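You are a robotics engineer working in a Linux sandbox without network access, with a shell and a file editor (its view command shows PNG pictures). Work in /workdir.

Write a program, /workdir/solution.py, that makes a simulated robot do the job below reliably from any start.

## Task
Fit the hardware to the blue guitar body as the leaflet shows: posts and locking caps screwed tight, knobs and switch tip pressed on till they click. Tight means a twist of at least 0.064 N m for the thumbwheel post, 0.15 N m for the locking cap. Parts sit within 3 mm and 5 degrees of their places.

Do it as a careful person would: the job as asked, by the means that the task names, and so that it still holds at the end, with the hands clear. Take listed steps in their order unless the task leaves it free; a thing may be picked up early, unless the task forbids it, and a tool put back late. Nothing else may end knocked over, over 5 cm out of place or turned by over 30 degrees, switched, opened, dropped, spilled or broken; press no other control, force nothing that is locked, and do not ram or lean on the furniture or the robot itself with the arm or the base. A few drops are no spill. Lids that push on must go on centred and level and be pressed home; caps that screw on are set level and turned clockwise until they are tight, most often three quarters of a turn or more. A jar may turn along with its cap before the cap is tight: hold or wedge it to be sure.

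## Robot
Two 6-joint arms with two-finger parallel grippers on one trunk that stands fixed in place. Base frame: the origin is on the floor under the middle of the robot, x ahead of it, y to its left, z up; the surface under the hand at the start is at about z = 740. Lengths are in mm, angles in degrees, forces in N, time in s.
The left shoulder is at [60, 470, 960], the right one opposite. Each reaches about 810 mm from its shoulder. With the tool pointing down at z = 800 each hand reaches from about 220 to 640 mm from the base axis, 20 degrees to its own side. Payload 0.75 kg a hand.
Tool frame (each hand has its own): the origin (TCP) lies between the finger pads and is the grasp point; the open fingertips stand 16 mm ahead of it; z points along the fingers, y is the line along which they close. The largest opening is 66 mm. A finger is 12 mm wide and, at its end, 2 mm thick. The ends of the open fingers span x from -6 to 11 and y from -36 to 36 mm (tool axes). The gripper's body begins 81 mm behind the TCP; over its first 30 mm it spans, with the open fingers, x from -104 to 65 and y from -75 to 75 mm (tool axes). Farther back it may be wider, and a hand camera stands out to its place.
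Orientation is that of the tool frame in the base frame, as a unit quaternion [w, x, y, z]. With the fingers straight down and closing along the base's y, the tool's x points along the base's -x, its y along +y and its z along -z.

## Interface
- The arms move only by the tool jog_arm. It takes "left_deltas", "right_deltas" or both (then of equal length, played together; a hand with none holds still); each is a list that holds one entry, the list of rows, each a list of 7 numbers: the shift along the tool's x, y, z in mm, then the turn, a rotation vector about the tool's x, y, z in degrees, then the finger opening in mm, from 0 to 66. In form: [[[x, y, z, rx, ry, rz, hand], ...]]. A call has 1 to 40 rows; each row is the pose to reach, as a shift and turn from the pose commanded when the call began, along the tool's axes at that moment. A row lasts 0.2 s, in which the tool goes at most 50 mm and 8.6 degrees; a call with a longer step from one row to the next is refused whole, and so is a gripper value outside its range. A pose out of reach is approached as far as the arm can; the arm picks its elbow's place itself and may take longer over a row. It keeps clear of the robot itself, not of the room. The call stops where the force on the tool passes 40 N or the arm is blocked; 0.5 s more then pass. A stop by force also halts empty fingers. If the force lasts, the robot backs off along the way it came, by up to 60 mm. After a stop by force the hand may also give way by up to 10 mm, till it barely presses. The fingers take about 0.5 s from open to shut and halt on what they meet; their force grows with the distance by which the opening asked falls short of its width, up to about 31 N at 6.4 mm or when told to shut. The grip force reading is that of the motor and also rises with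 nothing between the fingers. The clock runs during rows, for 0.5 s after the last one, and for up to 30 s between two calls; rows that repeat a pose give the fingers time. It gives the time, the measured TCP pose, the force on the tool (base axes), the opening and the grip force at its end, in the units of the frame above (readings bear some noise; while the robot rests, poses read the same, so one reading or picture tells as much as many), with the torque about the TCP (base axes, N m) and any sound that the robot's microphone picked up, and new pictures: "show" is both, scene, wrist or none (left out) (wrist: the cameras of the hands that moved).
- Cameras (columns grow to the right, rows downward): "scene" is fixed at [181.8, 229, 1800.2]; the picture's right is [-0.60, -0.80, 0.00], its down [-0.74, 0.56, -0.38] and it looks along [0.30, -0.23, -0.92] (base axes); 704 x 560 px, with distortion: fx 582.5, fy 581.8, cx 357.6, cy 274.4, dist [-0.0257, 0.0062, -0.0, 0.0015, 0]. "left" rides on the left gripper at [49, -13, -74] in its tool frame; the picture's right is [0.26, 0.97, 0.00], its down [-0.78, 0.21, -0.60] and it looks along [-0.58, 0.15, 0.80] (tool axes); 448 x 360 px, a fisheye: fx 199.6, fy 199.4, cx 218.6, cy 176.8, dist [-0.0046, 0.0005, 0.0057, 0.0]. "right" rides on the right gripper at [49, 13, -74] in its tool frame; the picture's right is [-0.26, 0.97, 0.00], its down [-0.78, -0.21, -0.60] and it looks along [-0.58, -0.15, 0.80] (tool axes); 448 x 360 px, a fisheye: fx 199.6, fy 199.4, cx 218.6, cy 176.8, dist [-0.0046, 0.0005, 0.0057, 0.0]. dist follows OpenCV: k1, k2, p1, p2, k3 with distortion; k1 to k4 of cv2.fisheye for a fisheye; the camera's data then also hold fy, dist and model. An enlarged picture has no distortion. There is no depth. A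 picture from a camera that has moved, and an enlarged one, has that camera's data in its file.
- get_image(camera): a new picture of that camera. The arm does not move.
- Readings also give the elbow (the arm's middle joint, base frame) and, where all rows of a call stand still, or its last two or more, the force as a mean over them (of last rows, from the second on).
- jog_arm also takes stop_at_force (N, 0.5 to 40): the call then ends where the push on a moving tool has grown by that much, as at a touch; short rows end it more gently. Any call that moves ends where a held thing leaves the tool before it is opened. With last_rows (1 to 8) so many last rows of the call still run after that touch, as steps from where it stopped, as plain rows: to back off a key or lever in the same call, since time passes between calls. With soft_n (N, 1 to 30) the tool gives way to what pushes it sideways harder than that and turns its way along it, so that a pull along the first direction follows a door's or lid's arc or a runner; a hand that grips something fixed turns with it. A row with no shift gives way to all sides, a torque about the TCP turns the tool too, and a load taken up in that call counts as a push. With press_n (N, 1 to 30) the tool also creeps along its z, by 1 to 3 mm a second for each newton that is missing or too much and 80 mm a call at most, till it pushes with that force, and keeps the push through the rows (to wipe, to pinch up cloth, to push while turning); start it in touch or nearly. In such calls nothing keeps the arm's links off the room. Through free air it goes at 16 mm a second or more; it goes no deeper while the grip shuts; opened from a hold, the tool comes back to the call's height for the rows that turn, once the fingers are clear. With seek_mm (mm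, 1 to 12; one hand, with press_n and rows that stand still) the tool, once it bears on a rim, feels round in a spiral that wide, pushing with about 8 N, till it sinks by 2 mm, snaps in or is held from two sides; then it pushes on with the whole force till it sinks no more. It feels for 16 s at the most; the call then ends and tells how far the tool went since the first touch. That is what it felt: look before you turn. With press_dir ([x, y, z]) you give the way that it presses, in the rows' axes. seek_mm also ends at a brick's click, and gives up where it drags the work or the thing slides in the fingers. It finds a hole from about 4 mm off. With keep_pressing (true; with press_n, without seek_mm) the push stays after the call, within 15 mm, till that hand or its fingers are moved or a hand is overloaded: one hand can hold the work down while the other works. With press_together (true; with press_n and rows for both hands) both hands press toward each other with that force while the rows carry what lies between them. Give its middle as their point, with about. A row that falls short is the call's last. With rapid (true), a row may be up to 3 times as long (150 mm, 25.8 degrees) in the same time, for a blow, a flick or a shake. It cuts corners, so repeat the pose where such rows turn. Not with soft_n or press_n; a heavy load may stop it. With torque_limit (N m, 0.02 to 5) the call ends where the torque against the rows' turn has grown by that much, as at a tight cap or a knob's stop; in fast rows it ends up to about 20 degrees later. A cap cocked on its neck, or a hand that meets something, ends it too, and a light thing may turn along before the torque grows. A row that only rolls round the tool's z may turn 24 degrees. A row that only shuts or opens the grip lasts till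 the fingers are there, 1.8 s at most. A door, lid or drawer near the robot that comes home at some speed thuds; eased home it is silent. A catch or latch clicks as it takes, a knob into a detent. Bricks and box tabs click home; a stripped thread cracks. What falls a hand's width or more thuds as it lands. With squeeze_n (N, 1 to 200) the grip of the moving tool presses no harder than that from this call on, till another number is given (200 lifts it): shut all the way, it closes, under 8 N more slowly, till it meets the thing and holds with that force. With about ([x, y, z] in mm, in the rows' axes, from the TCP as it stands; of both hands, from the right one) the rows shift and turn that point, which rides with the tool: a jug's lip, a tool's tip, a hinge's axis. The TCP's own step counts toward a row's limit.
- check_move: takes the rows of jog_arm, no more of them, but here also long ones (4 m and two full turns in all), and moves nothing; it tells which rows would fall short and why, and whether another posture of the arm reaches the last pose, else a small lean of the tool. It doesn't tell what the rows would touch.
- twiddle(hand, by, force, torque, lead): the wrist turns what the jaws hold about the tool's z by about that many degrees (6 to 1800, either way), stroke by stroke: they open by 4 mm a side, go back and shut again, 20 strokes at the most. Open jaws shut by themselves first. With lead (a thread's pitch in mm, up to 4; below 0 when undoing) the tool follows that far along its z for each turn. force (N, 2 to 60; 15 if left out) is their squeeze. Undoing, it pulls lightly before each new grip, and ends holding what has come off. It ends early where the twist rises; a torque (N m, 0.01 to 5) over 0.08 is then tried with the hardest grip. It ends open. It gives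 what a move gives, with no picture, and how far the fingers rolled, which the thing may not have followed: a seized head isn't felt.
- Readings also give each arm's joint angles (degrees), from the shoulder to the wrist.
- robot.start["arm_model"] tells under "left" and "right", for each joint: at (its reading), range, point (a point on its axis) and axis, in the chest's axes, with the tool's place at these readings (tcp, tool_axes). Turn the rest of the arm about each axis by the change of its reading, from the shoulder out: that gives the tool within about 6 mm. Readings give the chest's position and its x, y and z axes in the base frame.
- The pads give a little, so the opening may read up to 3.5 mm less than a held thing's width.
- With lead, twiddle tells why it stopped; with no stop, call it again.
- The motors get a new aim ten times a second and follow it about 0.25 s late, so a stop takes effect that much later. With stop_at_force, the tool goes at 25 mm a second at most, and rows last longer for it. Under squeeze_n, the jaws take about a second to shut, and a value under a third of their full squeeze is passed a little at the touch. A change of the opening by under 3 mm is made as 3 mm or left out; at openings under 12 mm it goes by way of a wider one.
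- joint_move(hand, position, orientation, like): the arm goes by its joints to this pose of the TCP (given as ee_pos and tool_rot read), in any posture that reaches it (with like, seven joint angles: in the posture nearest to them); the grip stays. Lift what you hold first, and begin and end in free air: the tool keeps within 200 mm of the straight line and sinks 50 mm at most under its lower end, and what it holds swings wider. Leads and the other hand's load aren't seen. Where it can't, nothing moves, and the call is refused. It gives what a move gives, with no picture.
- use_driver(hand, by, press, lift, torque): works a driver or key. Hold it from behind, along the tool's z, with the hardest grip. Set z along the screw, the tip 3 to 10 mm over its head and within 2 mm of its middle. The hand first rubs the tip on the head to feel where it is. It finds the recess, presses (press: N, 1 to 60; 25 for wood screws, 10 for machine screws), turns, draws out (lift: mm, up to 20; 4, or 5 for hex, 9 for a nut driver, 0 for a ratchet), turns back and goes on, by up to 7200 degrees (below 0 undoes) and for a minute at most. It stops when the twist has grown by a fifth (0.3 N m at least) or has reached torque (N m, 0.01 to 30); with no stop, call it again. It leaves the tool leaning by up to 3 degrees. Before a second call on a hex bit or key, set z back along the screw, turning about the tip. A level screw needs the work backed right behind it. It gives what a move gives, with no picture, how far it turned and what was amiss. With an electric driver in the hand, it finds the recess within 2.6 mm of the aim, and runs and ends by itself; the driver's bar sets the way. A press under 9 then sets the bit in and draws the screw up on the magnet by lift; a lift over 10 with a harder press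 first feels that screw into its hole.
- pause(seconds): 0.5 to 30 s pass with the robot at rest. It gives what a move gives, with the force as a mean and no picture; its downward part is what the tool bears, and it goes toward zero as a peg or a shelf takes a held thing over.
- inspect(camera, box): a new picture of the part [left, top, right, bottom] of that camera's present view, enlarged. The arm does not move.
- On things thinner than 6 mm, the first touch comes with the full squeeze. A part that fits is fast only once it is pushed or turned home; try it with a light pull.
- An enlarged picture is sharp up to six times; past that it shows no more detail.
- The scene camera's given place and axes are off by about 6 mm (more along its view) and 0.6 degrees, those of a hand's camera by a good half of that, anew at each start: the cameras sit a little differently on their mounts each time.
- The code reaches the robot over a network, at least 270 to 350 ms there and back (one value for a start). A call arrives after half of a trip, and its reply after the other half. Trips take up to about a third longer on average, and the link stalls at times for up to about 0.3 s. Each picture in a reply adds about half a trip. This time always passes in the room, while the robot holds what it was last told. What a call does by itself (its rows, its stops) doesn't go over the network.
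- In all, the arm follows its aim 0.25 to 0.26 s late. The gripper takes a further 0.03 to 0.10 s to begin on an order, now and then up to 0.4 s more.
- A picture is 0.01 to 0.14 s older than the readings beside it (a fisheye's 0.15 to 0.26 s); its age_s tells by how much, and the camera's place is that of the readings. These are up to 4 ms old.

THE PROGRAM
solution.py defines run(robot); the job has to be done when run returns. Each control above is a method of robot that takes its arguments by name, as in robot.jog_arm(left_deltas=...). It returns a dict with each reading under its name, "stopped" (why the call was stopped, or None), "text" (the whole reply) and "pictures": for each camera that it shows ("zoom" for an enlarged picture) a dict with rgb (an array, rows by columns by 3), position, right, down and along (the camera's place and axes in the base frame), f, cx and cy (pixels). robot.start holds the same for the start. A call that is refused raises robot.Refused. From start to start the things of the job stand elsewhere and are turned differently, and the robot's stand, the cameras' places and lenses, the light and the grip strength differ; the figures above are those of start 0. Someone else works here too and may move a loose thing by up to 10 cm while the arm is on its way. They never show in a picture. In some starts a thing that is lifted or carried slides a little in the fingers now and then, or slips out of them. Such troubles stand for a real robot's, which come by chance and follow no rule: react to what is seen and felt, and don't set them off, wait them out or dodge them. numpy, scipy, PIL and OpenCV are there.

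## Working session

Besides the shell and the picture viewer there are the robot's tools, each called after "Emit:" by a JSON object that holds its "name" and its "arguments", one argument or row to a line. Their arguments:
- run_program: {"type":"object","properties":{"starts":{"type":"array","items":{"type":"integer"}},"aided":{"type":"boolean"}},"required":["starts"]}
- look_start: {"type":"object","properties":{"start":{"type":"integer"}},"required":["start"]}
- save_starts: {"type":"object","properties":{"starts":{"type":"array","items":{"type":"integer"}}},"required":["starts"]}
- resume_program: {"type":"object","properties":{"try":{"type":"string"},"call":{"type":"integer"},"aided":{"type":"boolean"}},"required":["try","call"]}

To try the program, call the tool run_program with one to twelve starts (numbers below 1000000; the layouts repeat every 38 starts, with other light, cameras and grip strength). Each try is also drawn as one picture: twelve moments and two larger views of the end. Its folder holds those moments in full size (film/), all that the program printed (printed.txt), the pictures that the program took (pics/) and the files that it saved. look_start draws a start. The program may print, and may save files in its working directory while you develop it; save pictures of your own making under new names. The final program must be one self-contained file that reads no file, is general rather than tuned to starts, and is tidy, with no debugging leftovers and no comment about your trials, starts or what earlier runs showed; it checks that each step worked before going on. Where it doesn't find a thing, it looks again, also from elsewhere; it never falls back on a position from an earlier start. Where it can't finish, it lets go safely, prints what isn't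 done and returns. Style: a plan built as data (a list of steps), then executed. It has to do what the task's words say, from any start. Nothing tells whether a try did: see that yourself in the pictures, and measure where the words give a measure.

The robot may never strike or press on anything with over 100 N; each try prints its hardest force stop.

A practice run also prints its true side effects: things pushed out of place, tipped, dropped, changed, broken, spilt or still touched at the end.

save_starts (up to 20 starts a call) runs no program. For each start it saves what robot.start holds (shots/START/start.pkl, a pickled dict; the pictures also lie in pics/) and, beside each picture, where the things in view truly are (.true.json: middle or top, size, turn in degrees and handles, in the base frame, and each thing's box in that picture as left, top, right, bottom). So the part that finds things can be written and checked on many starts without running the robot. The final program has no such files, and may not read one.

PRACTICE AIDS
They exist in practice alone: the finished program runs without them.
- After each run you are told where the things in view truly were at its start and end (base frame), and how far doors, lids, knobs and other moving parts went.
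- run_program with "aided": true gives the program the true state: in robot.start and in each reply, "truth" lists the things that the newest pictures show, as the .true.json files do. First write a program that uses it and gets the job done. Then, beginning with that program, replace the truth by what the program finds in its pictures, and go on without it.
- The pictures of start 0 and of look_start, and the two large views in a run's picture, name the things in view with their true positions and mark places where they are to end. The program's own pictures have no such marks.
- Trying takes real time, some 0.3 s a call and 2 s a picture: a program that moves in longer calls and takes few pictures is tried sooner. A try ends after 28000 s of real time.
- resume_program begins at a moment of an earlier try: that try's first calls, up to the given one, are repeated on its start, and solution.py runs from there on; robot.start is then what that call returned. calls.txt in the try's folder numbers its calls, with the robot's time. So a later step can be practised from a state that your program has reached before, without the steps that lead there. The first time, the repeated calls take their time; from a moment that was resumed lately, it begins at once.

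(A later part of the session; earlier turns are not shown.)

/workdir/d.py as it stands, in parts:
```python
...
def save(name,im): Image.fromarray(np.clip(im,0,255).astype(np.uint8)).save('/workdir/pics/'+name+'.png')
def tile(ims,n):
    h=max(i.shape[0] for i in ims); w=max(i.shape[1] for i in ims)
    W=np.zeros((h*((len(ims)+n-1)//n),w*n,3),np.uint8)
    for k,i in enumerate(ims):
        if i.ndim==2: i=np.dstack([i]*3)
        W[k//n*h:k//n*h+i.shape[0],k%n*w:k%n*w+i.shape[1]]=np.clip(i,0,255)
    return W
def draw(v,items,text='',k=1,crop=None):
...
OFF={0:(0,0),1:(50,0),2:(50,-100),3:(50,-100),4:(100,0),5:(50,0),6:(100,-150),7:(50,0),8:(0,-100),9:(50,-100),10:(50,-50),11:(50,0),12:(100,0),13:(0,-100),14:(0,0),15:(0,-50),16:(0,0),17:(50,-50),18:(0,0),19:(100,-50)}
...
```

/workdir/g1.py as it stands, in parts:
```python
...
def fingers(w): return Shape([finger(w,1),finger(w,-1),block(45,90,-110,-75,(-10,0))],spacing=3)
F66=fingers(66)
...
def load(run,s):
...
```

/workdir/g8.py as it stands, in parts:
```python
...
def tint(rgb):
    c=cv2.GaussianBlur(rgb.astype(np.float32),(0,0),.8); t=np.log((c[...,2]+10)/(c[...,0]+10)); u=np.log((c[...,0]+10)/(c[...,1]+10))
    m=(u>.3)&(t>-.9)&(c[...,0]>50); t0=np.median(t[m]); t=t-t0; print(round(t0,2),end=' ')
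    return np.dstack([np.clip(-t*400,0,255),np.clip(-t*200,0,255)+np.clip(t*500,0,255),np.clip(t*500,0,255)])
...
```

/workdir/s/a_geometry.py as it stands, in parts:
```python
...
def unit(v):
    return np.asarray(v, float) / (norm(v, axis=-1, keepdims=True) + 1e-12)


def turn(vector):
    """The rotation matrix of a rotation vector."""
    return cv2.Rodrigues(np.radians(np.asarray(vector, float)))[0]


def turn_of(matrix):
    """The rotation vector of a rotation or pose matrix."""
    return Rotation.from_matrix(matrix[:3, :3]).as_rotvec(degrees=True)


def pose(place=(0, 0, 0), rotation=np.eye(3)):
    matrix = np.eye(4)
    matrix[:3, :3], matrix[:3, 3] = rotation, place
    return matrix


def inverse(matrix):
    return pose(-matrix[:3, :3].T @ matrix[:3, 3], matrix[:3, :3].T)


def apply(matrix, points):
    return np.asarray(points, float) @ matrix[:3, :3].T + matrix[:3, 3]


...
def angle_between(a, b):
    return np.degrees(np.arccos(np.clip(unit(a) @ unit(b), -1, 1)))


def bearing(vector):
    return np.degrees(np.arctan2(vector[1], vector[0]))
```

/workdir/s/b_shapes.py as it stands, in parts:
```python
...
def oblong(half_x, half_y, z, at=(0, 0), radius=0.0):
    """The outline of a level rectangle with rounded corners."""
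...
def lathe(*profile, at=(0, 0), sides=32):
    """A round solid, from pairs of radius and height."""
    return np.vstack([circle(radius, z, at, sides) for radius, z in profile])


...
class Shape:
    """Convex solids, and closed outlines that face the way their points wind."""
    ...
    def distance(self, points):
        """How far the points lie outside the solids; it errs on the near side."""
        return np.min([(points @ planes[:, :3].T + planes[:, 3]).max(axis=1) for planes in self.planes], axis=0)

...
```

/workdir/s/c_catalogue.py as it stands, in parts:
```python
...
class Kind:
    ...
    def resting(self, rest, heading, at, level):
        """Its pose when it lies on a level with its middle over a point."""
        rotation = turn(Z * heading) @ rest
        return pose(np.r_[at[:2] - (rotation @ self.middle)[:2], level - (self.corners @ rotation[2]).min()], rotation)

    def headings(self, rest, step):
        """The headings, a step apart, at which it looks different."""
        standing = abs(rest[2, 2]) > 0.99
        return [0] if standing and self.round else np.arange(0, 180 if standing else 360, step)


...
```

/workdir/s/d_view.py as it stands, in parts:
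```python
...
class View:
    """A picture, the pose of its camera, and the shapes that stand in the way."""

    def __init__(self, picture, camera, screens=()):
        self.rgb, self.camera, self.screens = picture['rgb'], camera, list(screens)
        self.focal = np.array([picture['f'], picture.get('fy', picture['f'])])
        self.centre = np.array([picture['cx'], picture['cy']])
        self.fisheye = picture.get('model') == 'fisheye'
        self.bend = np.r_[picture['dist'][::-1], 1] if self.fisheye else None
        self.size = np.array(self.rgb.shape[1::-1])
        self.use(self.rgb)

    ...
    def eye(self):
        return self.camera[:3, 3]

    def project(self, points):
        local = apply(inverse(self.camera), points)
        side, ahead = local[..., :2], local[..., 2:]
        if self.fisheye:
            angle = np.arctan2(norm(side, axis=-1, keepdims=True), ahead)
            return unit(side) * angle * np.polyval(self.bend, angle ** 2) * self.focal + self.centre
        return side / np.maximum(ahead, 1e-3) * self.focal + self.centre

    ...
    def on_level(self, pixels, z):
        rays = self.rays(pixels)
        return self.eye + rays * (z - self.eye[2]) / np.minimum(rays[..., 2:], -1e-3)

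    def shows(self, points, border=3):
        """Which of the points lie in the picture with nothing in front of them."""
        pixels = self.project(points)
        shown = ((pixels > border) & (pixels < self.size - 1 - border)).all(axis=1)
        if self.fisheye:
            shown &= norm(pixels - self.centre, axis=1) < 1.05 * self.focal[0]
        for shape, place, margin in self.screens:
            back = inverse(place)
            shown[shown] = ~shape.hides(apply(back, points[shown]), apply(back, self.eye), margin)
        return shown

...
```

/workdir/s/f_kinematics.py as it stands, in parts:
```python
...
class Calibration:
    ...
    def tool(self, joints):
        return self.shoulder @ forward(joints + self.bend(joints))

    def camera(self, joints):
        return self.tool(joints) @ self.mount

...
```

```bash
cd /workdir; cat > s/e_bench.py <<'E'


# --------------------------------------------------------------------- bench

class Relief:
    """Heights over the bench, on a grid of millimetres."""

    CORNER, SIZE = np.array([-330, -620]), (780, 1240)

    def __init__(self, heights):
        self.heights = np.array(np.broadcast_to(heights, self.SIZE), np.float32)

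    def add(self, points, top=None, convex=True):
        """Raise the cells under a solid to its top."""
        cells = np.round(points[:, 1::-1] - self.CORNER[::-1]).astype(np.int32)
        low, high = np.maximum(cells.min(axis=0), 0), np.maximum(cells.max(axis=0) + 1, 0)
        patch = self.heights[low[1]:high[1], low[0]:high[0]]
        if patch.size:
            mask = np.zeros(patch.shape, np.uint8)
            cv2.fillPoly(mask, [(cv2.convexHull(cells) if convex else cells) - low], 1)
            np.maximum(patch, points[:, 2].max() if top is None else top, out=patch, where=mask > 0)

    def at(self, points):
        cells = (np.asarray(points)[..., :2] - self.CORNER + 0.5).astype(np.intp)
        return self.heights[cells[..., 0].clip(0, self.SIZE[0] - 1), cells[..., 1].clip(0, self.SIZE[1] - 1)]

    def widened(self, margin):
        return Relief(cv2.dilate(self.heights, cv2.getStructuringElement(cv2.MORPH_ELLIPSE, (2 * margin + 1,) * 2)))


GROUND = Relief(TABLE)
for solid in [MAT_BOARD, NECK_POCKET] + RACKS:
    GROUND.add(solid)
GROUND.add(OUTLINE, 0, convex=False)
TABLE_TOP = oblong(275, 560, TABLE, (55, -10))
LEAFLET = np.array([(x, y, TABLE + z) for x, z in ((0, 0), (170, 245), (190, 0)) for y in (-212, 212)])
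FITTINGS = ([lathe((7, 0), (7, 2), at=at, sides=12) for at in BUSHINGS + STUDS + POTS]
            + [lathe((3, 0), (3, 22.6), at=at, sides=8) for at in STUDS]
            + [lathe((3, 0), (3, 15.4), at=at, sides=8) for at in POTS]
            + [lathe((16, 0), (16, 1), at=SWITCH), lathe((7, 0), (7, 4), at=SWITCH), lathe((2, 0), (2, 15), at=SWITCH)])


def ramp(values, start, end):
    return np.clip((values - start) / (end - start), 0, 1)


def colour_classes(rgb, tint):
    """How far each pixel looks gold, light grey or dark. The mat and the table share one tint."""
    red, green, blue = cv2.split(cv2.GaussianBlur(rgb.astype(np.float32), (0, 0), 0.8) + 10)
    cool = np.log(blue / red) - tint - 0.1 * ramp(red, 160, 265)
    grey = ramp(cool, 0.08, 0.24) * ramp(np.log(blue / red), 0.45, 0.25)
    yellow = ramp(cool, -0.05, -0.2) * ramp(np.log(blue / green), -0.35, -0.6) * ramp(red, 55, 80)
    gold = np.maximum.reduce([ramp(cool, -0.25, -0.45) * ramp(red, 55, 80), yellow, 0.5 * ramp(blue, 235, 255)])
    dark = np.maximum(grey * ramp(green, 130, 90), ramp(np.maximum(red, blue), 60, 45))
    return np.dstack([gold, grey * ramp(green, 70, 110), dark]).astype(np.float32)


def tint_of(views):
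    """The ratio of blue to red in which a camera shows the mat."""
    points = np.mgrid[-160:160:8, -420:420:8, MAT:MAT + 1].reshape(3, -1).T
    points = points[GROUND.widened(30).at(points) == MAT]
    colours = np.vstack([view.sample(view.rgb, points[view.shows(points)]) for view in views]) + 10.0
    return np.median(np.log(colours[:, 2] / colours[:, 0]))


def best_match(scores, spots, weights, headings):
    """The pose at which a pattern of weighted spots collects most from scores(points) on the table."""
    step, half = 3, 250
    cells = np.mgrid[-half:half, -half:half].transpose(1, 2, 0) * step
    image = scores(cells).astype(np.float32)
    reach = int(norm(spots, axis=1).max() / step) + 1
    results = []
    for heading in headings:
        pattern = np.zeros((2 * reach + 1,) * 2, np.float32)
        np.add.at(pattern, tuple((np.round(spots @ turn(Z * heading)[:2, :2].T / step).astype(int) + reach).T), weights)
        _, score, _, (column, row) = cv2.minMaxLoc(cv2.filter2D(image, -1, pattern, borderType=cv2.BORDER_CONSTANT))
        results.append((score / abs(weights).sum(), heading, *cells[row, column]))
    score, heading, x, y = max(results)
    return pose((x, y, 0), turn(Z * heading)), score


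def find_body(view):
    """The rough pose of the blue body in a picture, and how well it matches."""
    def scores(cells):
        points = np.c_[cells.reshape(-1, 2), np.zeros(cells.size // 2)]
        colours = view.sample(view.rgb, points)
        return ((2 * blueness(colours) - 1) * (colours.max(axis=1) > 70) * view.shows(points)).reshape(cells.shape[:2])
    spots = np.mgrid[-150:150:3, -210:210:3].reshape(2, -1).T
    spots = spots[GROUND.at(spots) == 0]
    return best_match(scores, spots, np.ones(len(spots)), range(-12, 13, 4))


def blueness(rgb):
    rgb = rgb.astype(np.float32)
    return np.clip((rgb[..., 2] - rgb[..., 0] - 8) / (rgb[..., 2] + 20) * 5, 0, 1)


def find_leaflet(views):
    """The leaflet's pose: where the bare table ends behind the mat."""
    def scores(cells):
        points = np.c_[cells.reshape(-1, 2), np.full(cells.size // 2, TABLE)]
        behind = np.flatnonzero((points[:, 0] > 172) & (points[:, 0] < 420) & (abs(points[:, 1]) < 420))
        bare, paper = np.zeros((2, len(points)))
        for view in views:
            shown = behind[view.shows(points[behind]) & (GROUND.at(view.on_level(view.project(points[behind]), 0)) < 0)]
            red, green, blue = view.sample(view.rgb, points[shown]).T + 10.0
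            cool = np.log(blue / red) - view.tint
            bare[shown] += (abs(cool - 0.05) < 0.15) & (green > 100)
            paper[shown] += (cool > 0.25) & (green > 100)
        return np.where(bare > 0.3 * paper, -1, np.sign(paper)).reshape(cells.shape[:2])
    spots = np.mgrid[-18:60:3, -234:235:3].reshape(2, -1).T
    inside = (spots[:, 0] >= 0) & (abs(spots[:, 1]) <= 210)
    rim = (spots[:, 0] < 18) | (abs(spots[:, 1]) > 186)
    return best_match(scores, spots[rim], np.where(inside, 1.0, -1.0)[rim], np.arange(-21, 22, 1.5))
E
python - <<'E'
s=open('/workdir/s/d_view.py').read()
s=s.replace('''    def __init__(self, picture, camera, screens=()):
        self.rgb, self.camera, self.screens = picture['rgb'], camera, list(screens)
''','''    def __init__(self, picture, camera, screens=(), tint=0.0):
        self.rgb, self.camera, self.screens, self.tint = picture['rgb'], camera, list(screens), tint
''')
s=s.replace('''    def shows(self''','''    def sample(self, image, points):
        """The values of an image of this view at the points."""
        columns, rows = np.clip(self.project(points) + 0.5, 0, self.size - 1).astype(int).T
        return image[rows, columns]

    def shows(self''')
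open('/workdir/s/d_view.py','w').write(s)
E
cat > g13.py <<'E'
from g1 import *
ALL=pickle.load(open('all.pkl','rb')); VS=pickle.load(open('views.pkl','rb')); ims=[]
for s in VS:
    V=[]
    for run,s2,h,c,used,fing in ALL:
        if s2!=s: continue
        W=[View(d['p'],c.camera(d['q']),[(F66,c.tool(d['q']),3)]) for d,f in used]
        t=tint_of(W); print(s,h,round(t,2),[round(tint_of([w]),2) for w in W])
        for w in W: w.tint=t
        V+=W
    t=time.time(); T,sc=find_leaflet(V); print(T[:2,3],turn_of(T)[2],sc,time.time()-t)
    st=pickle.load(open(f'shots/{s}/start.pkl','rb')); p=st['pictures']['scene']
    v=View(p,pose(np.array(p['position'])-[445+OFF[s][0],-6+OFF[s][1],793],np.array([p['right'],p['down'],p['along']]).T))
    ims.append(draw(v,[(Shape([LEAFLET],spacing=2),T),(BODY,np.eye(4))],str(s))[::,::])
save('a',cv2.resize(tile(ims,4),None,fx=.65,fy=.65,interpolation=cv2.INTER_AREA))
E
python g13.py
```

```text
2 left -0.46 [np.float64(-0.47), np.float64(-0.44), np.float64(-0.47), np.float64(-0.47), np.float64(-0.47), np.float64(-0.22), np.float64(-0.48), np.float64(-0.46), np.float64(-0.47)]
2 right -0.43 [np.float64(-0.43), np.float64(-0.43), np.float64(-0.41), np.float64(-0.41), np.float64(-0.42), np.float64(-0.42), np.float64(-0.45), np.float64(0.04), np.float64(-0.44), np.float64(-0.44), np.float64(-0.44)]
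[270.  60.] -12.000000000000002 0.8010291595197255 0.6565680503845215
4 left -0.57 [np.float64(-0.57), np.float64(-0.54), np.float64(-0.58), np.float64(-0.57), np.float64(-0.57), np.float64(-0.56), np.float64(-0.58), np.float64(-0.49), np.float64(-0.58), np.float64(-0.58), np.float64(-0.57)]
4 right -0.56 [np.float64(-0.56), np.float64(-0.56), np.float64(-0.57), np.float64(-0.57), np.float64(-0.56), np.float64(-0.52), np.float64(-0.57), np.float64(0.46), np.float64(-0.57), np.float64(-0.57)]
[237.  90.] 3.0000000000000004 0.8490566037735849 0.594294548034668
6 left -0.51 [np.float64(-0.51), np.float64(-0.51), np.float64(-0.52), np.float64(-0.51), np.float64(-0.51), np.float64(-0.48), np.float64(-0.51), np.float64(-0.44)]
6 right -0.52 [np.float64(-0.53), np.float64(-0.51), np.float64(-0.52), np.float64(-0.51), np.float64(-0.49), np.float64(-0.5), np.float64(-0.53), np.float64(0.51), np.float64(-0.52), np.float64(-0.52), np.float64(-0.51)]
[252. 123.] -12.000000000000002 0.8027444253859348 0.5657799243927002
8 left -0.46 [np.float64(-0.45), np.float64(-0.45), np.float64(-0.46), np.float64(-0.45), np.float64(-0.46), np.float64(-0.18), np.float64(-0.45), np.float64(-0.47), np.float64(-0.46), np.float64(-0.47), np.float64(-0.46), np.float64(-0.46)]
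8 right -0.41 [np.float64(-0.41), np.float64(-0.4), np.float64(-0.42), np.float64(-0.38), np.float64(-0.4), np.float64(-0.39), np.float64(-0.42), np.float64(0.64), np.float64(-0.43), np.float64(-0.42), np.float64(-0.41)]
[249.  60.] 1.5 0.8413379073756432 0.6833891868591309
10 left -0.41 [np.float64(-0.42), np.float64(-0.41), np.float64(-0.42), np.float64(-0.43), np.float64(-0.42), np.float64(-0.4), np.float64(-0.41), np.float64(-0.3)]
10 right -0.37 [np.float64(-0.37), np.float64(-0.36), np.float64(-0.38), np.float64(-0.37), np.float64(-0.36), np.float64(-0.36), np.float64(-0.39), np.float64(0.6), np.float64(-0.39), np.float64(-0.38)]
[264. -69.] 16.500000000000004 0.8734991423670669 0.5450150966644287
11 left -0.49 [np.float64(-0.49), np.float64(-0.43), np.float64(-0.49), np.float64(-0.48), np.float64(-0.48), np.float64(-0.48), np.float64(-0.5), np.float64(-0.44), np.float64(-0.49), np.float64(-0.5)]
11 right -0.48 [np.float64(-0.48), np.float64(-0.47), np.float64(-0.48), np.float64(-0.47), np.float64(-0.48), np.float64(-0.43), np.float64(-0.48), np.float64(0.51), np.float64(-0.49), np.float64(-0.49), np.float64(-0.48)]
[252.   9.] 0.0 0.9065180102915952 0.6010346412658691
12 left -0.39 [np.float64(-0.39), np.float64(-0.36), np.float64(-0.4), np.float64(-0.41), np.float64(-0.4), np.float64(-0.38), np.float64(-0.39), np.float64(-0.3), np.float64(-0.4)]
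12 right -0.46 [np.float64(-0.47), np.float64(-0.46), np.float64(-0.45), np.float64(-0.42), np.float64(-0.44), np.float64(-0.45), np.float64(-0.47), np.float64(-0.02), np.float64(-0.47), np.float64(-0.47), np.float64(-0.46)]
[264.  63.] -9.0 0.7975986277873071 0.5952110290527344
15 left -0.39 [np.float64(-0.38), np.float64(-0.18), np.float64(-0.38), np.float64(-0.39), np.float64(-0.4), np.float64(-0.3), np.float64(-0.39), np.float64(-0.39), np.float64(-0.4)]
15 right -0.4 [np.float64(-0.39), np.float64(-0.41), np.float64(-0.41), np.float64(-0.38), np.float64(-0.38), np.float64(-0.06), np.float64(-0.42), np.float64(0.64), np.float64(-0.42), np.float64(-0.41)]
[252. -72.] 10.500000000000002 0.8730703259005146 0.6091034412384033
18 left -0.51 [np.float64(-0.5), np.float64(0.0), np.float64(-0.52), np.float64(-0.52), np.float64(-0.5), np.float64(-0.17), np.float64(-0.52), np.float64(-0.49), np.float64(-0.52), np.float64(-0.52)]
18 right -0.45 [np.float64(-0.44), np.float64(-0.47), np.float64(0.34), np.float64(-0.46), np.float64(-0.45), np.float64(0.06), np.float64(-0.47), np.float64(0.67), np.float64(-0.46), np.float64(-0.45)]
[249.   0.] -3.0000000000000004 0.8451972555746141 0.5814006328582764
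19 left -0.24 [np.float64(-0.24), np.float64(-0.24), np.float64(-0.25), np.float64(-0.24), np.float64(-0.25), np.float64(-0.24), np.float64(-0.24), np.float64(-0.23), np.float64(-0.25), np.float64(-0.24)]
19 right -0.46 [np.float64(-0.46), np.float64(-0.46), np.float64(-0.44), np.float64(-0.45), np.float64(-0.45), np.float64(-0.42), np.float64(-0.47), np.float64(0.56), np.float64(-0.47), np.float64(-0.46)]
[264.  81.] 12.000000000000002 0.8310463121783876 0.571225643157959
0 left -0.38 [np.float64(-0.37), np.float64(-0.34), np.float64(-0.37), np.float64(-0.39), np.float64(-0.38), np.float64(-0.39), np.float64(-0.37), np.float64(-0.38), np.float64(-0.38), np.float64(-0.39), np.float64(-0.39), np.float64(-0.4), np.float64(-0.38), np.float64(-0.37), np.float64(-0.37), np.float64(-0.36)]
0 right -0.35 [np.float64(-0.24), np.float64(0.22), np.float64(-0.34), np.float64(-0.36), np.float64(-0.34), np.float64(-0.36), np.float64(0.79), np.float64(-0.36), np.float64(-0.34), np.float64(-0.37), np.float64(-0.27), np.float64(0.75), np.float64(-0.37), np.float64(-0.37), np.float64(-0.17), np.float64(-0.29)]
[237. -42.] 3.0000000000000004 0.9013722126929674 0.7856190204620361
```

View /workdir/pics/a.png

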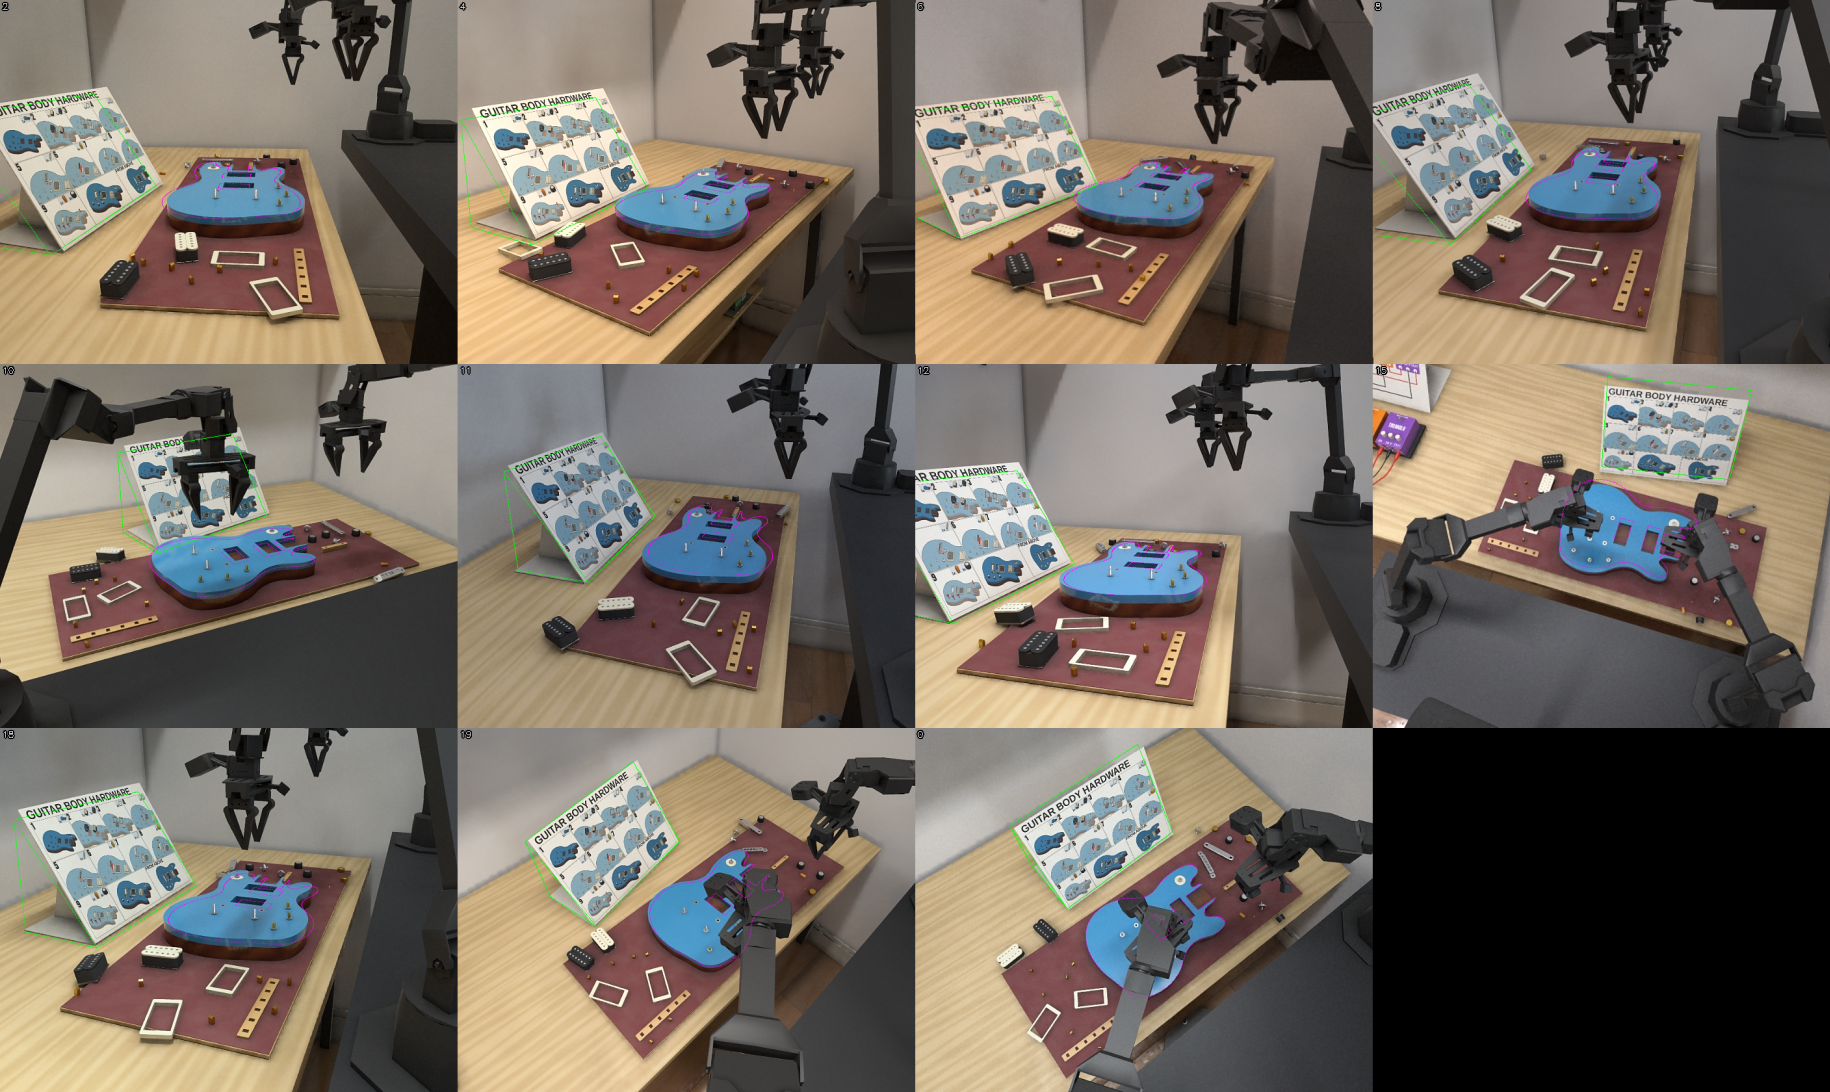

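```bash
cd /workdir; sed -i 's/((0, 0), (170, 245), (190, 0))/((0, 0), (145, 260), (170, 0))/' s/e_bench.py; cat > s/e_find.py <<'E'


# ------------------------------------------------------------- finding parts

Found = namedtuple('Found', 'kind pose score level')      # level: whether it lies squarely on level ground
UNSEEN = 0.35       # what a hidden pixel counts for as any colour


def middle_of(part):
    return apply(part.pose, part.kind.middle)


def outline_in(view, points):
    """The outline of a convex solid in a picture, cut off behind the camera."""
    points = points[(points - view.eye) @ view.camera[:3, 2] > 5]
    return cv2.convexHull(np.clip(view.project(points), -1e4, 1e4).astype(np.int32)) if len(points) else None


def classify(view, known=()):
    """Give a view its colour classes, and mark the pixels where a loose part could show."""
    view.classes = colour_classes(view.rgb, view.tint)
    pixels = np.mgrid[:view.size[1]:4, :view.size[0]:4][::-1].reshape(2, -1).T + 1.5
    points = view.on_level(pixels, TABLE)
    free = (abs(points[:, :2] - TABLE_TOP[:, :2].mean(axis=0)) < np.ptp(TABLE_TOP[:, :2], axis=0) / 2).all(axis=1)
    free[free] = view.shows(points[free], -5)
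    on_body = np.array([BODY_AREA.at(view.on_level(pixels, z)) == 0 for z in np.linspace(MAT, 0, 6)])
    top = view.on_level(pixels, 0)
    free &= ~on_body.any(axis=0)
    free[on_body[-1]] = view.shows(top[on_body[-1]], -5) & (BODY_FACE.at(top[on_body[-1]]) == 0)
    view.free = cv2.resize(free.reshape(view.size[::-1] // 4).astype(np.uint8), tuple(view.size), interpolation=0)
    hide(view, known)


def hide(view, solids, margin=1.5):
    """Mark the pixels that known solids explain."""
    for points in solids:
        outline = outline_in(view, points)
        if outline is not None:
            cv2.fillConvexPoly(view.free, outline, 0)
            cv2.polylines(view.free, [outline], True, 0, int(2 * margin * scale_at(view, points.mean(axis=0))) + 1)


def scale_at(view, point):
    """Pixels to the millimetre."""
    return view.focal[0] / norm(point - view.eye)


class Window:
    """A square of a view's colour classes around a point, as seen face on."""

    def __init__(self, view, centre, half, cell):
        self.eye, self.centre, self.cell, self.half = view.eye, centre, cell, int(half / cell) + 1
        self.ahead = unit(centre - view.eye)
        right = unit(np.cross(self.ahead, view.camera[:3, 1]))
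        self.axes = np.array([right, np.cross(self.ahead, right)])
        cells = np.mgrid[-self.half:self.half + 1, -self.half:self.half + 1][::-1].transpose(1, 2, 0)
        where = view.project(centre + cells * cell @ self.axes).astype(np.float32)
        blur = max(cell * scale_at(view, centre) / 2, 0.3)
        free = cv2.remap(view.free.astype(np.float32), where, None, cv2.INTER_LINEAR)[..., None]
        classes = cv2.remap(cv2.GaussianBlur(view.classes, (0, 0), blur), where, None, cv2.INTER_LINEAR)
        self.classes = classes * free + UNSEEN * (1 - free)

    def pattern(self, kind, place, half):
        """Weights that favour the kind's colours on it, and none of them around it."""
        def fill(image, points, value):
            sight = apply(place, points) - self.eye
            cells = sight @ self.axes.T * (norm(self.centre - self.eye) / self.cell / (sight @ self.ahead))[:, None]
            cv2.fillConvexPoly(image, cv2.convexHull(((cells + half) * 16).astype(np.int32)), value, shift=4)
        shape, paint = np.zeros((2, 2 * half + 1, 2 * half + 1), np.uint8)
        for piece in kind.pieces:
            fill(shape, piece, 1)
        above = apply(inverse(place), self.eye)[2]
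        for colour, patch in kind.paint:
            if patch is kind.paint[0][1] or above > patch[:, 2].min() or len(kind.paint) != 2:
                fill(paint, patch, colour + 1)
        inside = paint[..., None] == np.arange(1, 4)
        around = (cv2.dilate(shape, np.ones((5, 5), np.uint8)) > shape)[..., None] & inside.any(axis=(0, 1))
        weights = inside / np.maximum(inside.sum(axis=(0, 1)), 1) * np.sqrt(inside.sum(axis=(0, 1)))
        return (weights / max(weights.sum(), 1) - around / max(around.any(axis=2).sum(), 1)).astype(np.float32)


def colour_score(kind, place, view):
    """How well a view's colours bear out a part at this pose, from 0 to 1."""
    window = Window(view, apply(place, kind.middle), 1.2 * kind.radius, kind.radius / 24)
    return (window.pattern(kind, place, window.half) * window.classes).sum()


def levels_under(kind, place):
    """The lowest and highest ground near a part, and the ground under its middle."""
    heights = GROUND.at(apply(place, kind.shape.points * [1.05, 1.05, 1]) + SCATTER[:, None])
    return heights.min(), heights.max(), GROUND.at(apply(place, kind.middle))


def guesses(kind, view, pixel, reach, rests, count):
    """The resting poses near a line of sight whose silhouettes match the colours best."""
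    level = next((z for z in (0, MAT) if GROUND.at(view.on_level(pixel, z + kind.middle[2])) >= z), TABLE)
    centre = view.on_level(pixel, level + kind.middle[2])
    cell = kind.radius / (24 if kind.radius > 30 else 14)
    half = int(kind.radius / cell) + 4
    window = Window(view, centre, (half + 1) * cell + reach, cell)
    results = []
    for rest in rests:
        best = []
        for heading in kind.headings(rest, 6 if kind.radius > 30 else 15):
            place = kind.resting(rest, heading, centre, level)
            scores = cv2.matchTemplate(window.classes, window.pattern(kind, place, half), cv2.TM_CCORR)
            _, score, _, cells = cv2.minMaxLoc(scores)
            shift = (np.array(cells) + half - window.half) * cell @ window.axes
            best.append((score, heading, pose(shift - window.ahead * shift[2] / window.ahead[2]) @ place))
        peaks = [this for last, this, following in zip(best[-1:] + best, best, best[1:] + best[:1])
                 if this[0] >= max(last[0], following[0])]
        results += [(score, place) for score, _, place in peaks]
    results.sort(key=lambda result: -result[0])
    return [place for score, place in results[:count] if score > max(0.2, results[0][0] - 0.25)]


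def slid(place, view, rise):
    """A pose moved along the line of sight until it is higher by the rise."""
    sight = place[:3, 3] - view.eye
    return pose(sight * rise / sight[2]) @ place


def refine(kind, guess, views):
    """The part as it lies near a guessed resting pose: squarely on one level, or tilted at a step."""
    def lowest(place):
        return apply(place, kind.corners)[:, 2].min()

    def result(found, level):
        colours = np.mean([colour_score(kind, found.pose, view) for view in views])
        return Found(kind, found.pose, (found.score + colours) / 2, level)

    reach = np.clip(0.15 * kind.radius * scale_at(views[0], guess[:3, 3]), 3, 12)
    low, high, _ = levels_under(kind, guess)
    results = []
    for level in {low, high, GROUND.at(guess[:3, 3])}:
        start = slid(guess, views[0], level - lowest(guess))
        if level in levels_under(kind, start):
            found = fit(views, kind.shape, start, [4, 4, 0.3, 0.3, 0.3, 10], reach)
            results.append(result(found, len(set(levels_under(kind, found.pose))) == 1 or lies_flat(kind, found.pose)))
    if high > low:
        found = fit(views, kind.shape, slid(guess, views[0], (low + high) / 2 - lowest(guess)), [4, 4, 4, 12, 12, 10], reach)
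        start = slid(found.pose, views[0], min(levels_under(kind, found.pose)) - lowest(found.pose))
        tilted = result(fit(views, kind.shape, start, [2, 2, 1, 5, 5, 5], reach / 2), False)
        results.append(tilted._replace(score=tilted.score - 0.02))
    return max(results, key=lambda found: found.score, default=Found(kind, guess, 0, False))


def lies_flat(kind, place):
    """Whether a part that overhangs a step is borne by the level under its middle."""
    level = apply(place, kind.corners)[:, 2].min()
    return (abs(GROUND.at(apply(place, kind.middle) + 2 * SCATTER) - level) < 1).all() and \
        levels_under(kind, place)[1] < level + 1


def search(kind, views, pixel, reach, rests=None):
    """The best match for a kind of part around a pixel of the first view."""
    results = []
    for guess in guesses(kind, views[0], pixel, reach, rests or kind.rests, 4):
        corners = apply(guess, kind.corners[::4])
        others = [view for view in views[1:] if view.shows(corners).mean() > 0.8]
        others.sort(key=lambda view: -scale_at(view, guess[:3, 3]))
        results.append(refine(kind, guess, views[:1] + others[:2]))
    return max(results, key=lambda found: found.score, default=Found(kind, np.eye(4), 0, False))


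def patches(view):
    """The unexplained coloured patches of a view: their middle pixels, sizes, main colours and wholeness."""
    strong = ((view.classes.max(axis=2) > 0.55) & (view.free > 0)).astype(np.uint8)
    count, labels, boxes, _ = cv2.connectedComponentsWithStats(cv2.morphologyEx(strong, cv2.MORPH_CLOSE, np.ones((5, 5))))
    cut = set(labels[cv2.erode(view.free, np.ones((5, 5)), borderValue=0) == 0])
    for label in range(1, count):
        left, top, width, height, area = boxes[label]
        pixel = np.array([left + width / 2, top + height / 2])
        scale = scale_at(view, view.on_level(pixel, MAT))
        if area > max(14 * scale ** 2, 10):
            yield pixel, max(width, height) / scale, view.classes[labels == label].mean(axis=0), label not in cut


def find_parts(views, kinds):
    """The loose parts that the views show, as many of each kind as the list holds."""
    wanted, parts = list(kinds), []
    for large in (True, False):
        seeds = [(not whole, -scale_at(view, view.on_level(pixel, MAT)), size, pixel, colours, view)
                 for view in views for pixel, size, colours, whole in patches(view) if size > 28 or not large]
        matches, tried = [], []
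        for _, _, size, pixel, colours, view in sorted(seeds, key=lambda seed: seed[:2]):
            spot = view.on_level(pixel, MAT + 6)
            if any(covers(match, view, pixel) for match in matches if match.score > 0.55) or \
                    sum(norm(spot - other) < 12 for other in tried) >= 2:
                continue
            tried.append(spot)
            others = [other for other in views if other is not view]
            matches += [search(kind, [view] + others, pixel, max(size / 2 - kind.radius / 2, kind.radius / 2))
                        for kind in dict.fromkeys(wanted) if (kind.radius > 30) == large and size > 0.6 * kind.radius
                        and max(colours[colour] for colour, _ in kind.paint) > 0.5 * colours.max()]
        for match in sorted(matches, key=lambda found: -found.score):
            if match.score > 0.4 and match.kind in wanted and not any(overlap(match, part) for part in parts):
                wanted.remove(match.kind)
                parts.append(match)
                for view in views:
                    hide(view, [apply(match.pose, piece) for piece in match.kind.pieces])
    return parts


def covers(part, view, pixel):
    outline = outline_in(view, apply(part.pose, part.kind.corners))
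    return outline is not None and cv2.pointPolygonTest(outline, tuple(map(float, pixel)), False) > 0


def overlap(one, other):
    """Whether two finds claim the same space."""
    return any(b.kind.shape.distance(apply(inverse(b.pose), middle_of(a))) [0] < 2 for a, b in ((one, other), (other, one))) \
        if False else any(b.kind.shape.distance(apply(inverse(b.pose), middle_of(a))[None])[0] < 2 and (b.kind is not RING or a.kind.radius > 30)
                          for a, b in ((one, other), (other, one)))
E
python - <<'E'
s=open('/workdir/s/e_bench.py').read()
s=s.replace('''TABLE_TOP =''','''BODY_AREA = Relief(np.where(GROUND.heights > -20, 0, TABLE)).widened(3)
BODY_FACE = Relief(np.where(GROUND.heights == 0, 0, 1))
for at in CAVITIES:
    BODY_FACE.add(oblong(35.5, 19.5, 1, at))
BODY_FACE = BODY_FACE.widened(3)
SCATTER = 1.5 * np.array([X, -X, Y, -Y])
TABLE_TOP =''')
open('/workdir/s/e_bench.py','w').write(s)
E
cat > g14.py <<'E'
from g1 import *
ALL=pickle.load(open('all.pkl','rb')); VS=pickle.load(open('views.pkl','rb')); ims=[]
KINDS=[BLACK_PICKUP,CREAM_PICKUP,RING,RING,POST,POST,BRIDGE]+[SADDLE]*6+[TAILPIECE,CAP,CAP]+[KNOB]*3+[TIP]
NAME={'black pickup':'black humbucker pickup','cream pickup':'cream humbucker pickup','bridge':'guitar bridge','saddle':'brass saddle'}
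for s in map(int,sys.argv[1:]):
    V=[];tint={}
    for run,s2,h,c,used,fing in ALL:
        if s2!=s: continue
        W=[View(d['p'],c.camera(d['q']),[(F66,c.tool(d['q']),3)]) for d,f in used]; tint[h]=tint_of(W)
        for w in W: w.tint=tint[h]
        V+=W
    T,sc=find_leaflet(V); LS=Shape([LEAFLET],spacing=50)
    V=[View(d['p'],d['camera'],[(fingers(d['w']),d['tool'],3),(LS,T,6)],tint[d['h']]) for d in VS[s] if d['zoom']]
    t=time.time()
    for v in V: classify(v,FITTINGS)
    t1=time.time(); P=find_parts(V,KINDS); print('start',s,len(P),'time %.1f %.1f'%(t1-t,time.time()-t1))
    tr=json.load(open(f'shots/{s}/pics/000_scene.true.json'))['things']; O=np.array([445+OFF[s][0],-6+OFF[s][1],793])
    for p in P:
        c=middle_of(p); m=[(norm(x['centre']-O-c),x) for x in tr if x['name']==NAME.get(p.kind.name,p.kind.name)]; tilt=angle_between(p.pose[:3,2],Z); txt=''
        if m:
            d,x=min(m,key=lambda a:a[0]); tr.remove(x) if d<15 else 0; dy=(bearing(p.pose[:3,0])-x['yaw'])%180-90; txt='d %s tilt %d yaw %.0f'%(np.round(c+O-x['centre']),x['tilt'],0 if p.kind.round else dy)
            if d<3 and abs(tilt-x['tilt'])<5 and (p.kind.round or abs(dy)<8) and p.score>.55: continue
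        print('   %-16s'%p.kind.name,np.round(c),'tilt %3.0f'%tilt,'sc %.2f'%p.score,p.level,txt)
    for x in tr: print('   MISSED',x['name'],x['centre']-O,x['tilt'])
    ims+=[draw(v,[(p.kind.shape,p.pose) for p in P],str(s)) for v in V[2:4]+V[6:8]]
save('a',tile(ims[:16],4))
E
python g14.py 2 4 6 8
```

```text
start 2 19 time 0.1 11.2
   pickup ring      [-80. 393. -39.] tilt   0 sc 0.87 False d [ 4. -1.  2.] tilt 0 yaw -0
   tailpiece        [  96. -360.  -37.] tilt   1 sc 0.85 True d [ 4. -1.  1.] tilt 0 yaw 0
   pickup ring      [-19. 285. -39.] tilt   0 sc 0.81 True d [ 4. -1.  2.] tilt 0 yaw -0
   bridge           [  96. -269.  -37.] tilt   1 sc 0.78 True d [4. 0. 1.] tilt 0 yaw 0
   cream pickup     [ 74. 265. -29.] tilt   1 sc 0.72 True d [3. 0. 2.] tilt 0 yaw 0
   black pickup     [154. 380. -30.] tilt   1 sc 0.67 True d [3. 0. 1.] tilt 0 yaw 0
   thumbwheel post  [ 186. -327.  -42.] tilt  47 sc 0.72 True d [ 4. -0.  1.] tilt 47 yaw 0
   knob             [ -61. -450.  -45.] tilt   0 sc 0.69 True 
   locking cap      [  59. -310.  -38.] tilt   0 sc 0.67 True d [ 4. -0.  0.] tilt 0 yaw 0
   locking cap      [ 106. -444.  -43.] tilt  90 sc 0.64 True d [ 4. -1.  0.] tilt 33 yaw 0
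   saddle           [163. 297. -37.] tilt   0 sc 0.62 True d [ 4. -1.  0.] tilt 0 yaw 8
   switch tip       [137. 313. -35.] tilt 180 sc 0.60 True 
   thumbwheel post  [ -33. -353.  -33.] tilt  90 sc 0.57 True d [ 3. -1.  0.] tilt 90 yaw 0
   knob             [-145. -361.  -36.] tilt   0 sc 0.55 True 
   saddle           [ 89. 325. -37.] tilt   0 sc 0.53 True d [ 5. -0.  0.] tilt 0 yaw 3
   saddle           [ 252. -246.  -50.] tilt  90 sc 0.49 True d [ 117. -559.  -13.] tilt 0 yaw -73
   saddle           [ 47. 364. -37.] tilt   0 sc 0.48 True d [3. 1. 0.] tilt 0 yaw 1
   saddle           [-83. 292. -37.] tilt   0 sc 0.43 True d [ 3. -1. -0.] tilt 0 yaw 0
   saddle           [  7. 326. -37.] tilt   0 sc 0.41 True d [3. 0. 0.] tilt 0 yaw 1
   MISSED brass saddle [135. 313. -37.] 0
start 4 20 time 0.1 12.8
   pickup ring      [199. 358. -44.] tilt   6 sc 0.83 False d [4. 2. 0.] tilt 7 yaw -0
   tailpiece        [ 153. -373.  -41.] tilt  24 sc 0.80 False d [ 8.  0. -3.] tilt 0 yaw -3
   black pickup     [ 76. 389. -30.] tilt   1 sc 0.69 True d [3. 2. 1.] tilt 0 yaw 0
   bridge           [ 131. -269.  -38.] tilt   1 sc 0.68 True d [ 3.  1. -0.] tilt 0 yaw 0
   cream pickup     [144. 275. -31.] tilt   1 sc 0.65 True d [3. 1. 0.] tilt 0 yaw -0
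   switch tip       [131. 360. -35.] tilt   0 sc 0.66 True 
   locking cap      [-184. -393.  -43.] tilt  90 sc 0.64 True d [ 3. -0.  0.] tilt 88 yaw 0
   knob             [  37. -342.  -36.] tilt   0 sc 0.57 True 
   locking cap      [ -45. -318.  -34.] tilt  90 sc 0.56 True d [-222. -100.    9.] tilt 29 yaw 0
   thumbwheel post  [-103. -278.  -33.] tilt  90 sc 0.55 True d [ 2.  0. -0.] tilt 90 yaw 0
   knob             [ -81. -397.  -36.] tilt   0 sc 0.55 True 
   thumbwheel post  [  82. -364.  -33.] tilt  90 sc 0.54 True d [ 4. -0.  0.] tilt 90 yaw 0
   saddle           [-99. 276. -37.] tilt   0 sc 0.53 True d [3. 1. 0.] tilt 0 yaw 3
   saddle           [-146.  262.  -37.] tilt   0 sc 0.53 True d [ 3.  2. -0.] tilt 0 yaw -9
   saddle           [-82. 396. -37.] tilt   0 sc 0.53 True d [3. 1. 0.] tilt 0 yaw 1
   saddle           [-152.  310.  -37.] tilt   0 sc 0.50 True d [3. 1. 0.] tilt 0 yaw 1
   saddle           [-43. 372. -37.] tilt   0 sc 0.48 True d [3. 2. 0.] tilt 0 yaw 2
   knob             [-158. -315.  -36.] tilt   0 sc 0.48 True 
   saddle           [ 182. -225.  -49.] tilt  90 sc 0.43 True d [  53. -584.  -12.] tilt 0 yaw -57
   MISSED brass saddle [129. 359. -37.] 0
   MISSED locking cap [ 177. -218.  -43.] 29
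start 6 20 time 0.1 10.9
   pickup ring      [-31. 402. -40.] tilt   0 sc 0.85 True d [ 5. -1.  1.] tilt 0 yaw -0
   bridge           [  51. -335.  -36.] tilt   1 sc 0.78 True d [3. 0. 2.] tilt 0 yaw 0
   pickup ring      [-21. 259. -41.] tilt   0 sc 0.76 True d [ 5. -1.  0.] tilt 0 yaw -0
   tailpiece        [ 158. -354.  -38.] tilt  27 sc 0.74 False d [ 6. -3. -0.] tilt 0 yaw 3
   black pickup     [ 75. 405. -30.] tilt   1 sc 0.67 True d [ 4. -1.  1.] tilt 0 yaw -0
   cream pickup     [ 80. 264. -30.] tilt   1 sc 0.55 True d [ 5. -2.  1.] tilt 0 yaw -0
   locking cap      [ -40. -417.  -38.] tilt   0 sc 0.68 True d [ 3.  0. -0.] tilt 0 yaw 0
   locking cap      [ 165. -275.  -38.] tilt   0 sc 0.62 True d [4. 0. 0.] tilt 0 yaw 0
   thumbwheel post  [-123. -363.  -33.] tilt  90 sc 0.60 True d [ 4. -1. -0.] tilt 90 yaw 0
   knob             [-165. -302.  -36.] tilt   0 sc 0.58 True 
   knob             [  44. -438.  -33.] tilt  90 sc 0.56 False 
   switch tip       [-181. -259.  -49.] tilt  86 sc 0.56 True 
   thumbwheel post  [-120. -314.  -33.] tilt  90 sc 0.55 True d [ 2. -0. -0.] tilt 90 yaw 0
   saddle           [164. 384. -37.] tilt   0 sc 0.54 True d [ 5. -1. -0.] tilt 0 yaw 1
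   saddle           [-90. 311. -37.] tilt   0 sc 0.53 True d [ 5. -1.  0.] tilt 0 yaw -1
   knob             [ 119. -237.  -36.] tilt   0 sc 0.53 True 
   saddle           [164. 332. -37.] tilt   0 sc 0.52 True d [ 6. -1.  0.] tilt 0 yaw -3
   saddle           [-31. 322. -37.] tilt   0 sc 0.52 True d [ 5. -1.  0.] tilt 0 yaw -5
   saddle           [ 35. 347. -37.] tilt   0 sc 0.51 True d [ 4. -1.  0.] tilt 0 yaw -4
   saddle           [-123.  335.  -33.] tilt   0 sc 0.45 True d [5. 0. 4.] tilt 0 yaw 15
start 8 16 time 0.1 14.6
   pickup ring      [ -4. 380. -41.] tilt   0 sc 0.91 True d [3. 0. 0.] tilt 0 yaw -0
   pickup ring      [-20. 286. -40.] tilt   0 sc 0.88 True d [3. 0. 1.] tilt 0 yaw 0
   black pickup     [128. 387. -31.] tilt   1 sc 0.67 True d [3. 1. 0.] tilt 0 yaw -1
   cream pickup     [150. 236. -36.] tilt   6 sc 0.62 False d [ 8. -3. -5.] tilt 0 yaw -0
   knob             [-140. -429.  -36.] tilt   0 sc 0.67 True 
   thumbwheel post  [  69. -255.  -33.] tilt  47 sc 0.63 True d [-175.  -48.    9.] tilt 90 yaw 0
   switch tip       [-110. -277.  -40.] tilt  86 sc 0.55 True 
   saddle           [-158.  405.  -37.] tilt   0 sc 0.53 True d [ 3. -0. -0.] tilt 0 yaw 3
   saddle           [-83. 318. -37.] tilt   0 sc 0.50 True d [ 3.  0. -0.] tilt 0 yaw 1
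   saddle           [-71. 353. -37.] tilt   0 sc 0.48 True d [ 4.  0. -0.] tilt 0 yaw 1
   saddle           [104. 327. -37.] tilt   0 sc 0.48 True d [3. 0. 0.] tilt 0 yaw 5
   saddle           [-48. 246. -37.] tilt   0 sc 0.47 True d [ 3.  0. -0.] tilt 0 yaw -1
   MISSED brass saddle [-163.  356.  -37.] 0
   MISSED locking cap [-165. -293.  -38.] 0
   MISSED thumbwheel post [ 244. -207.  -42.] 90
```

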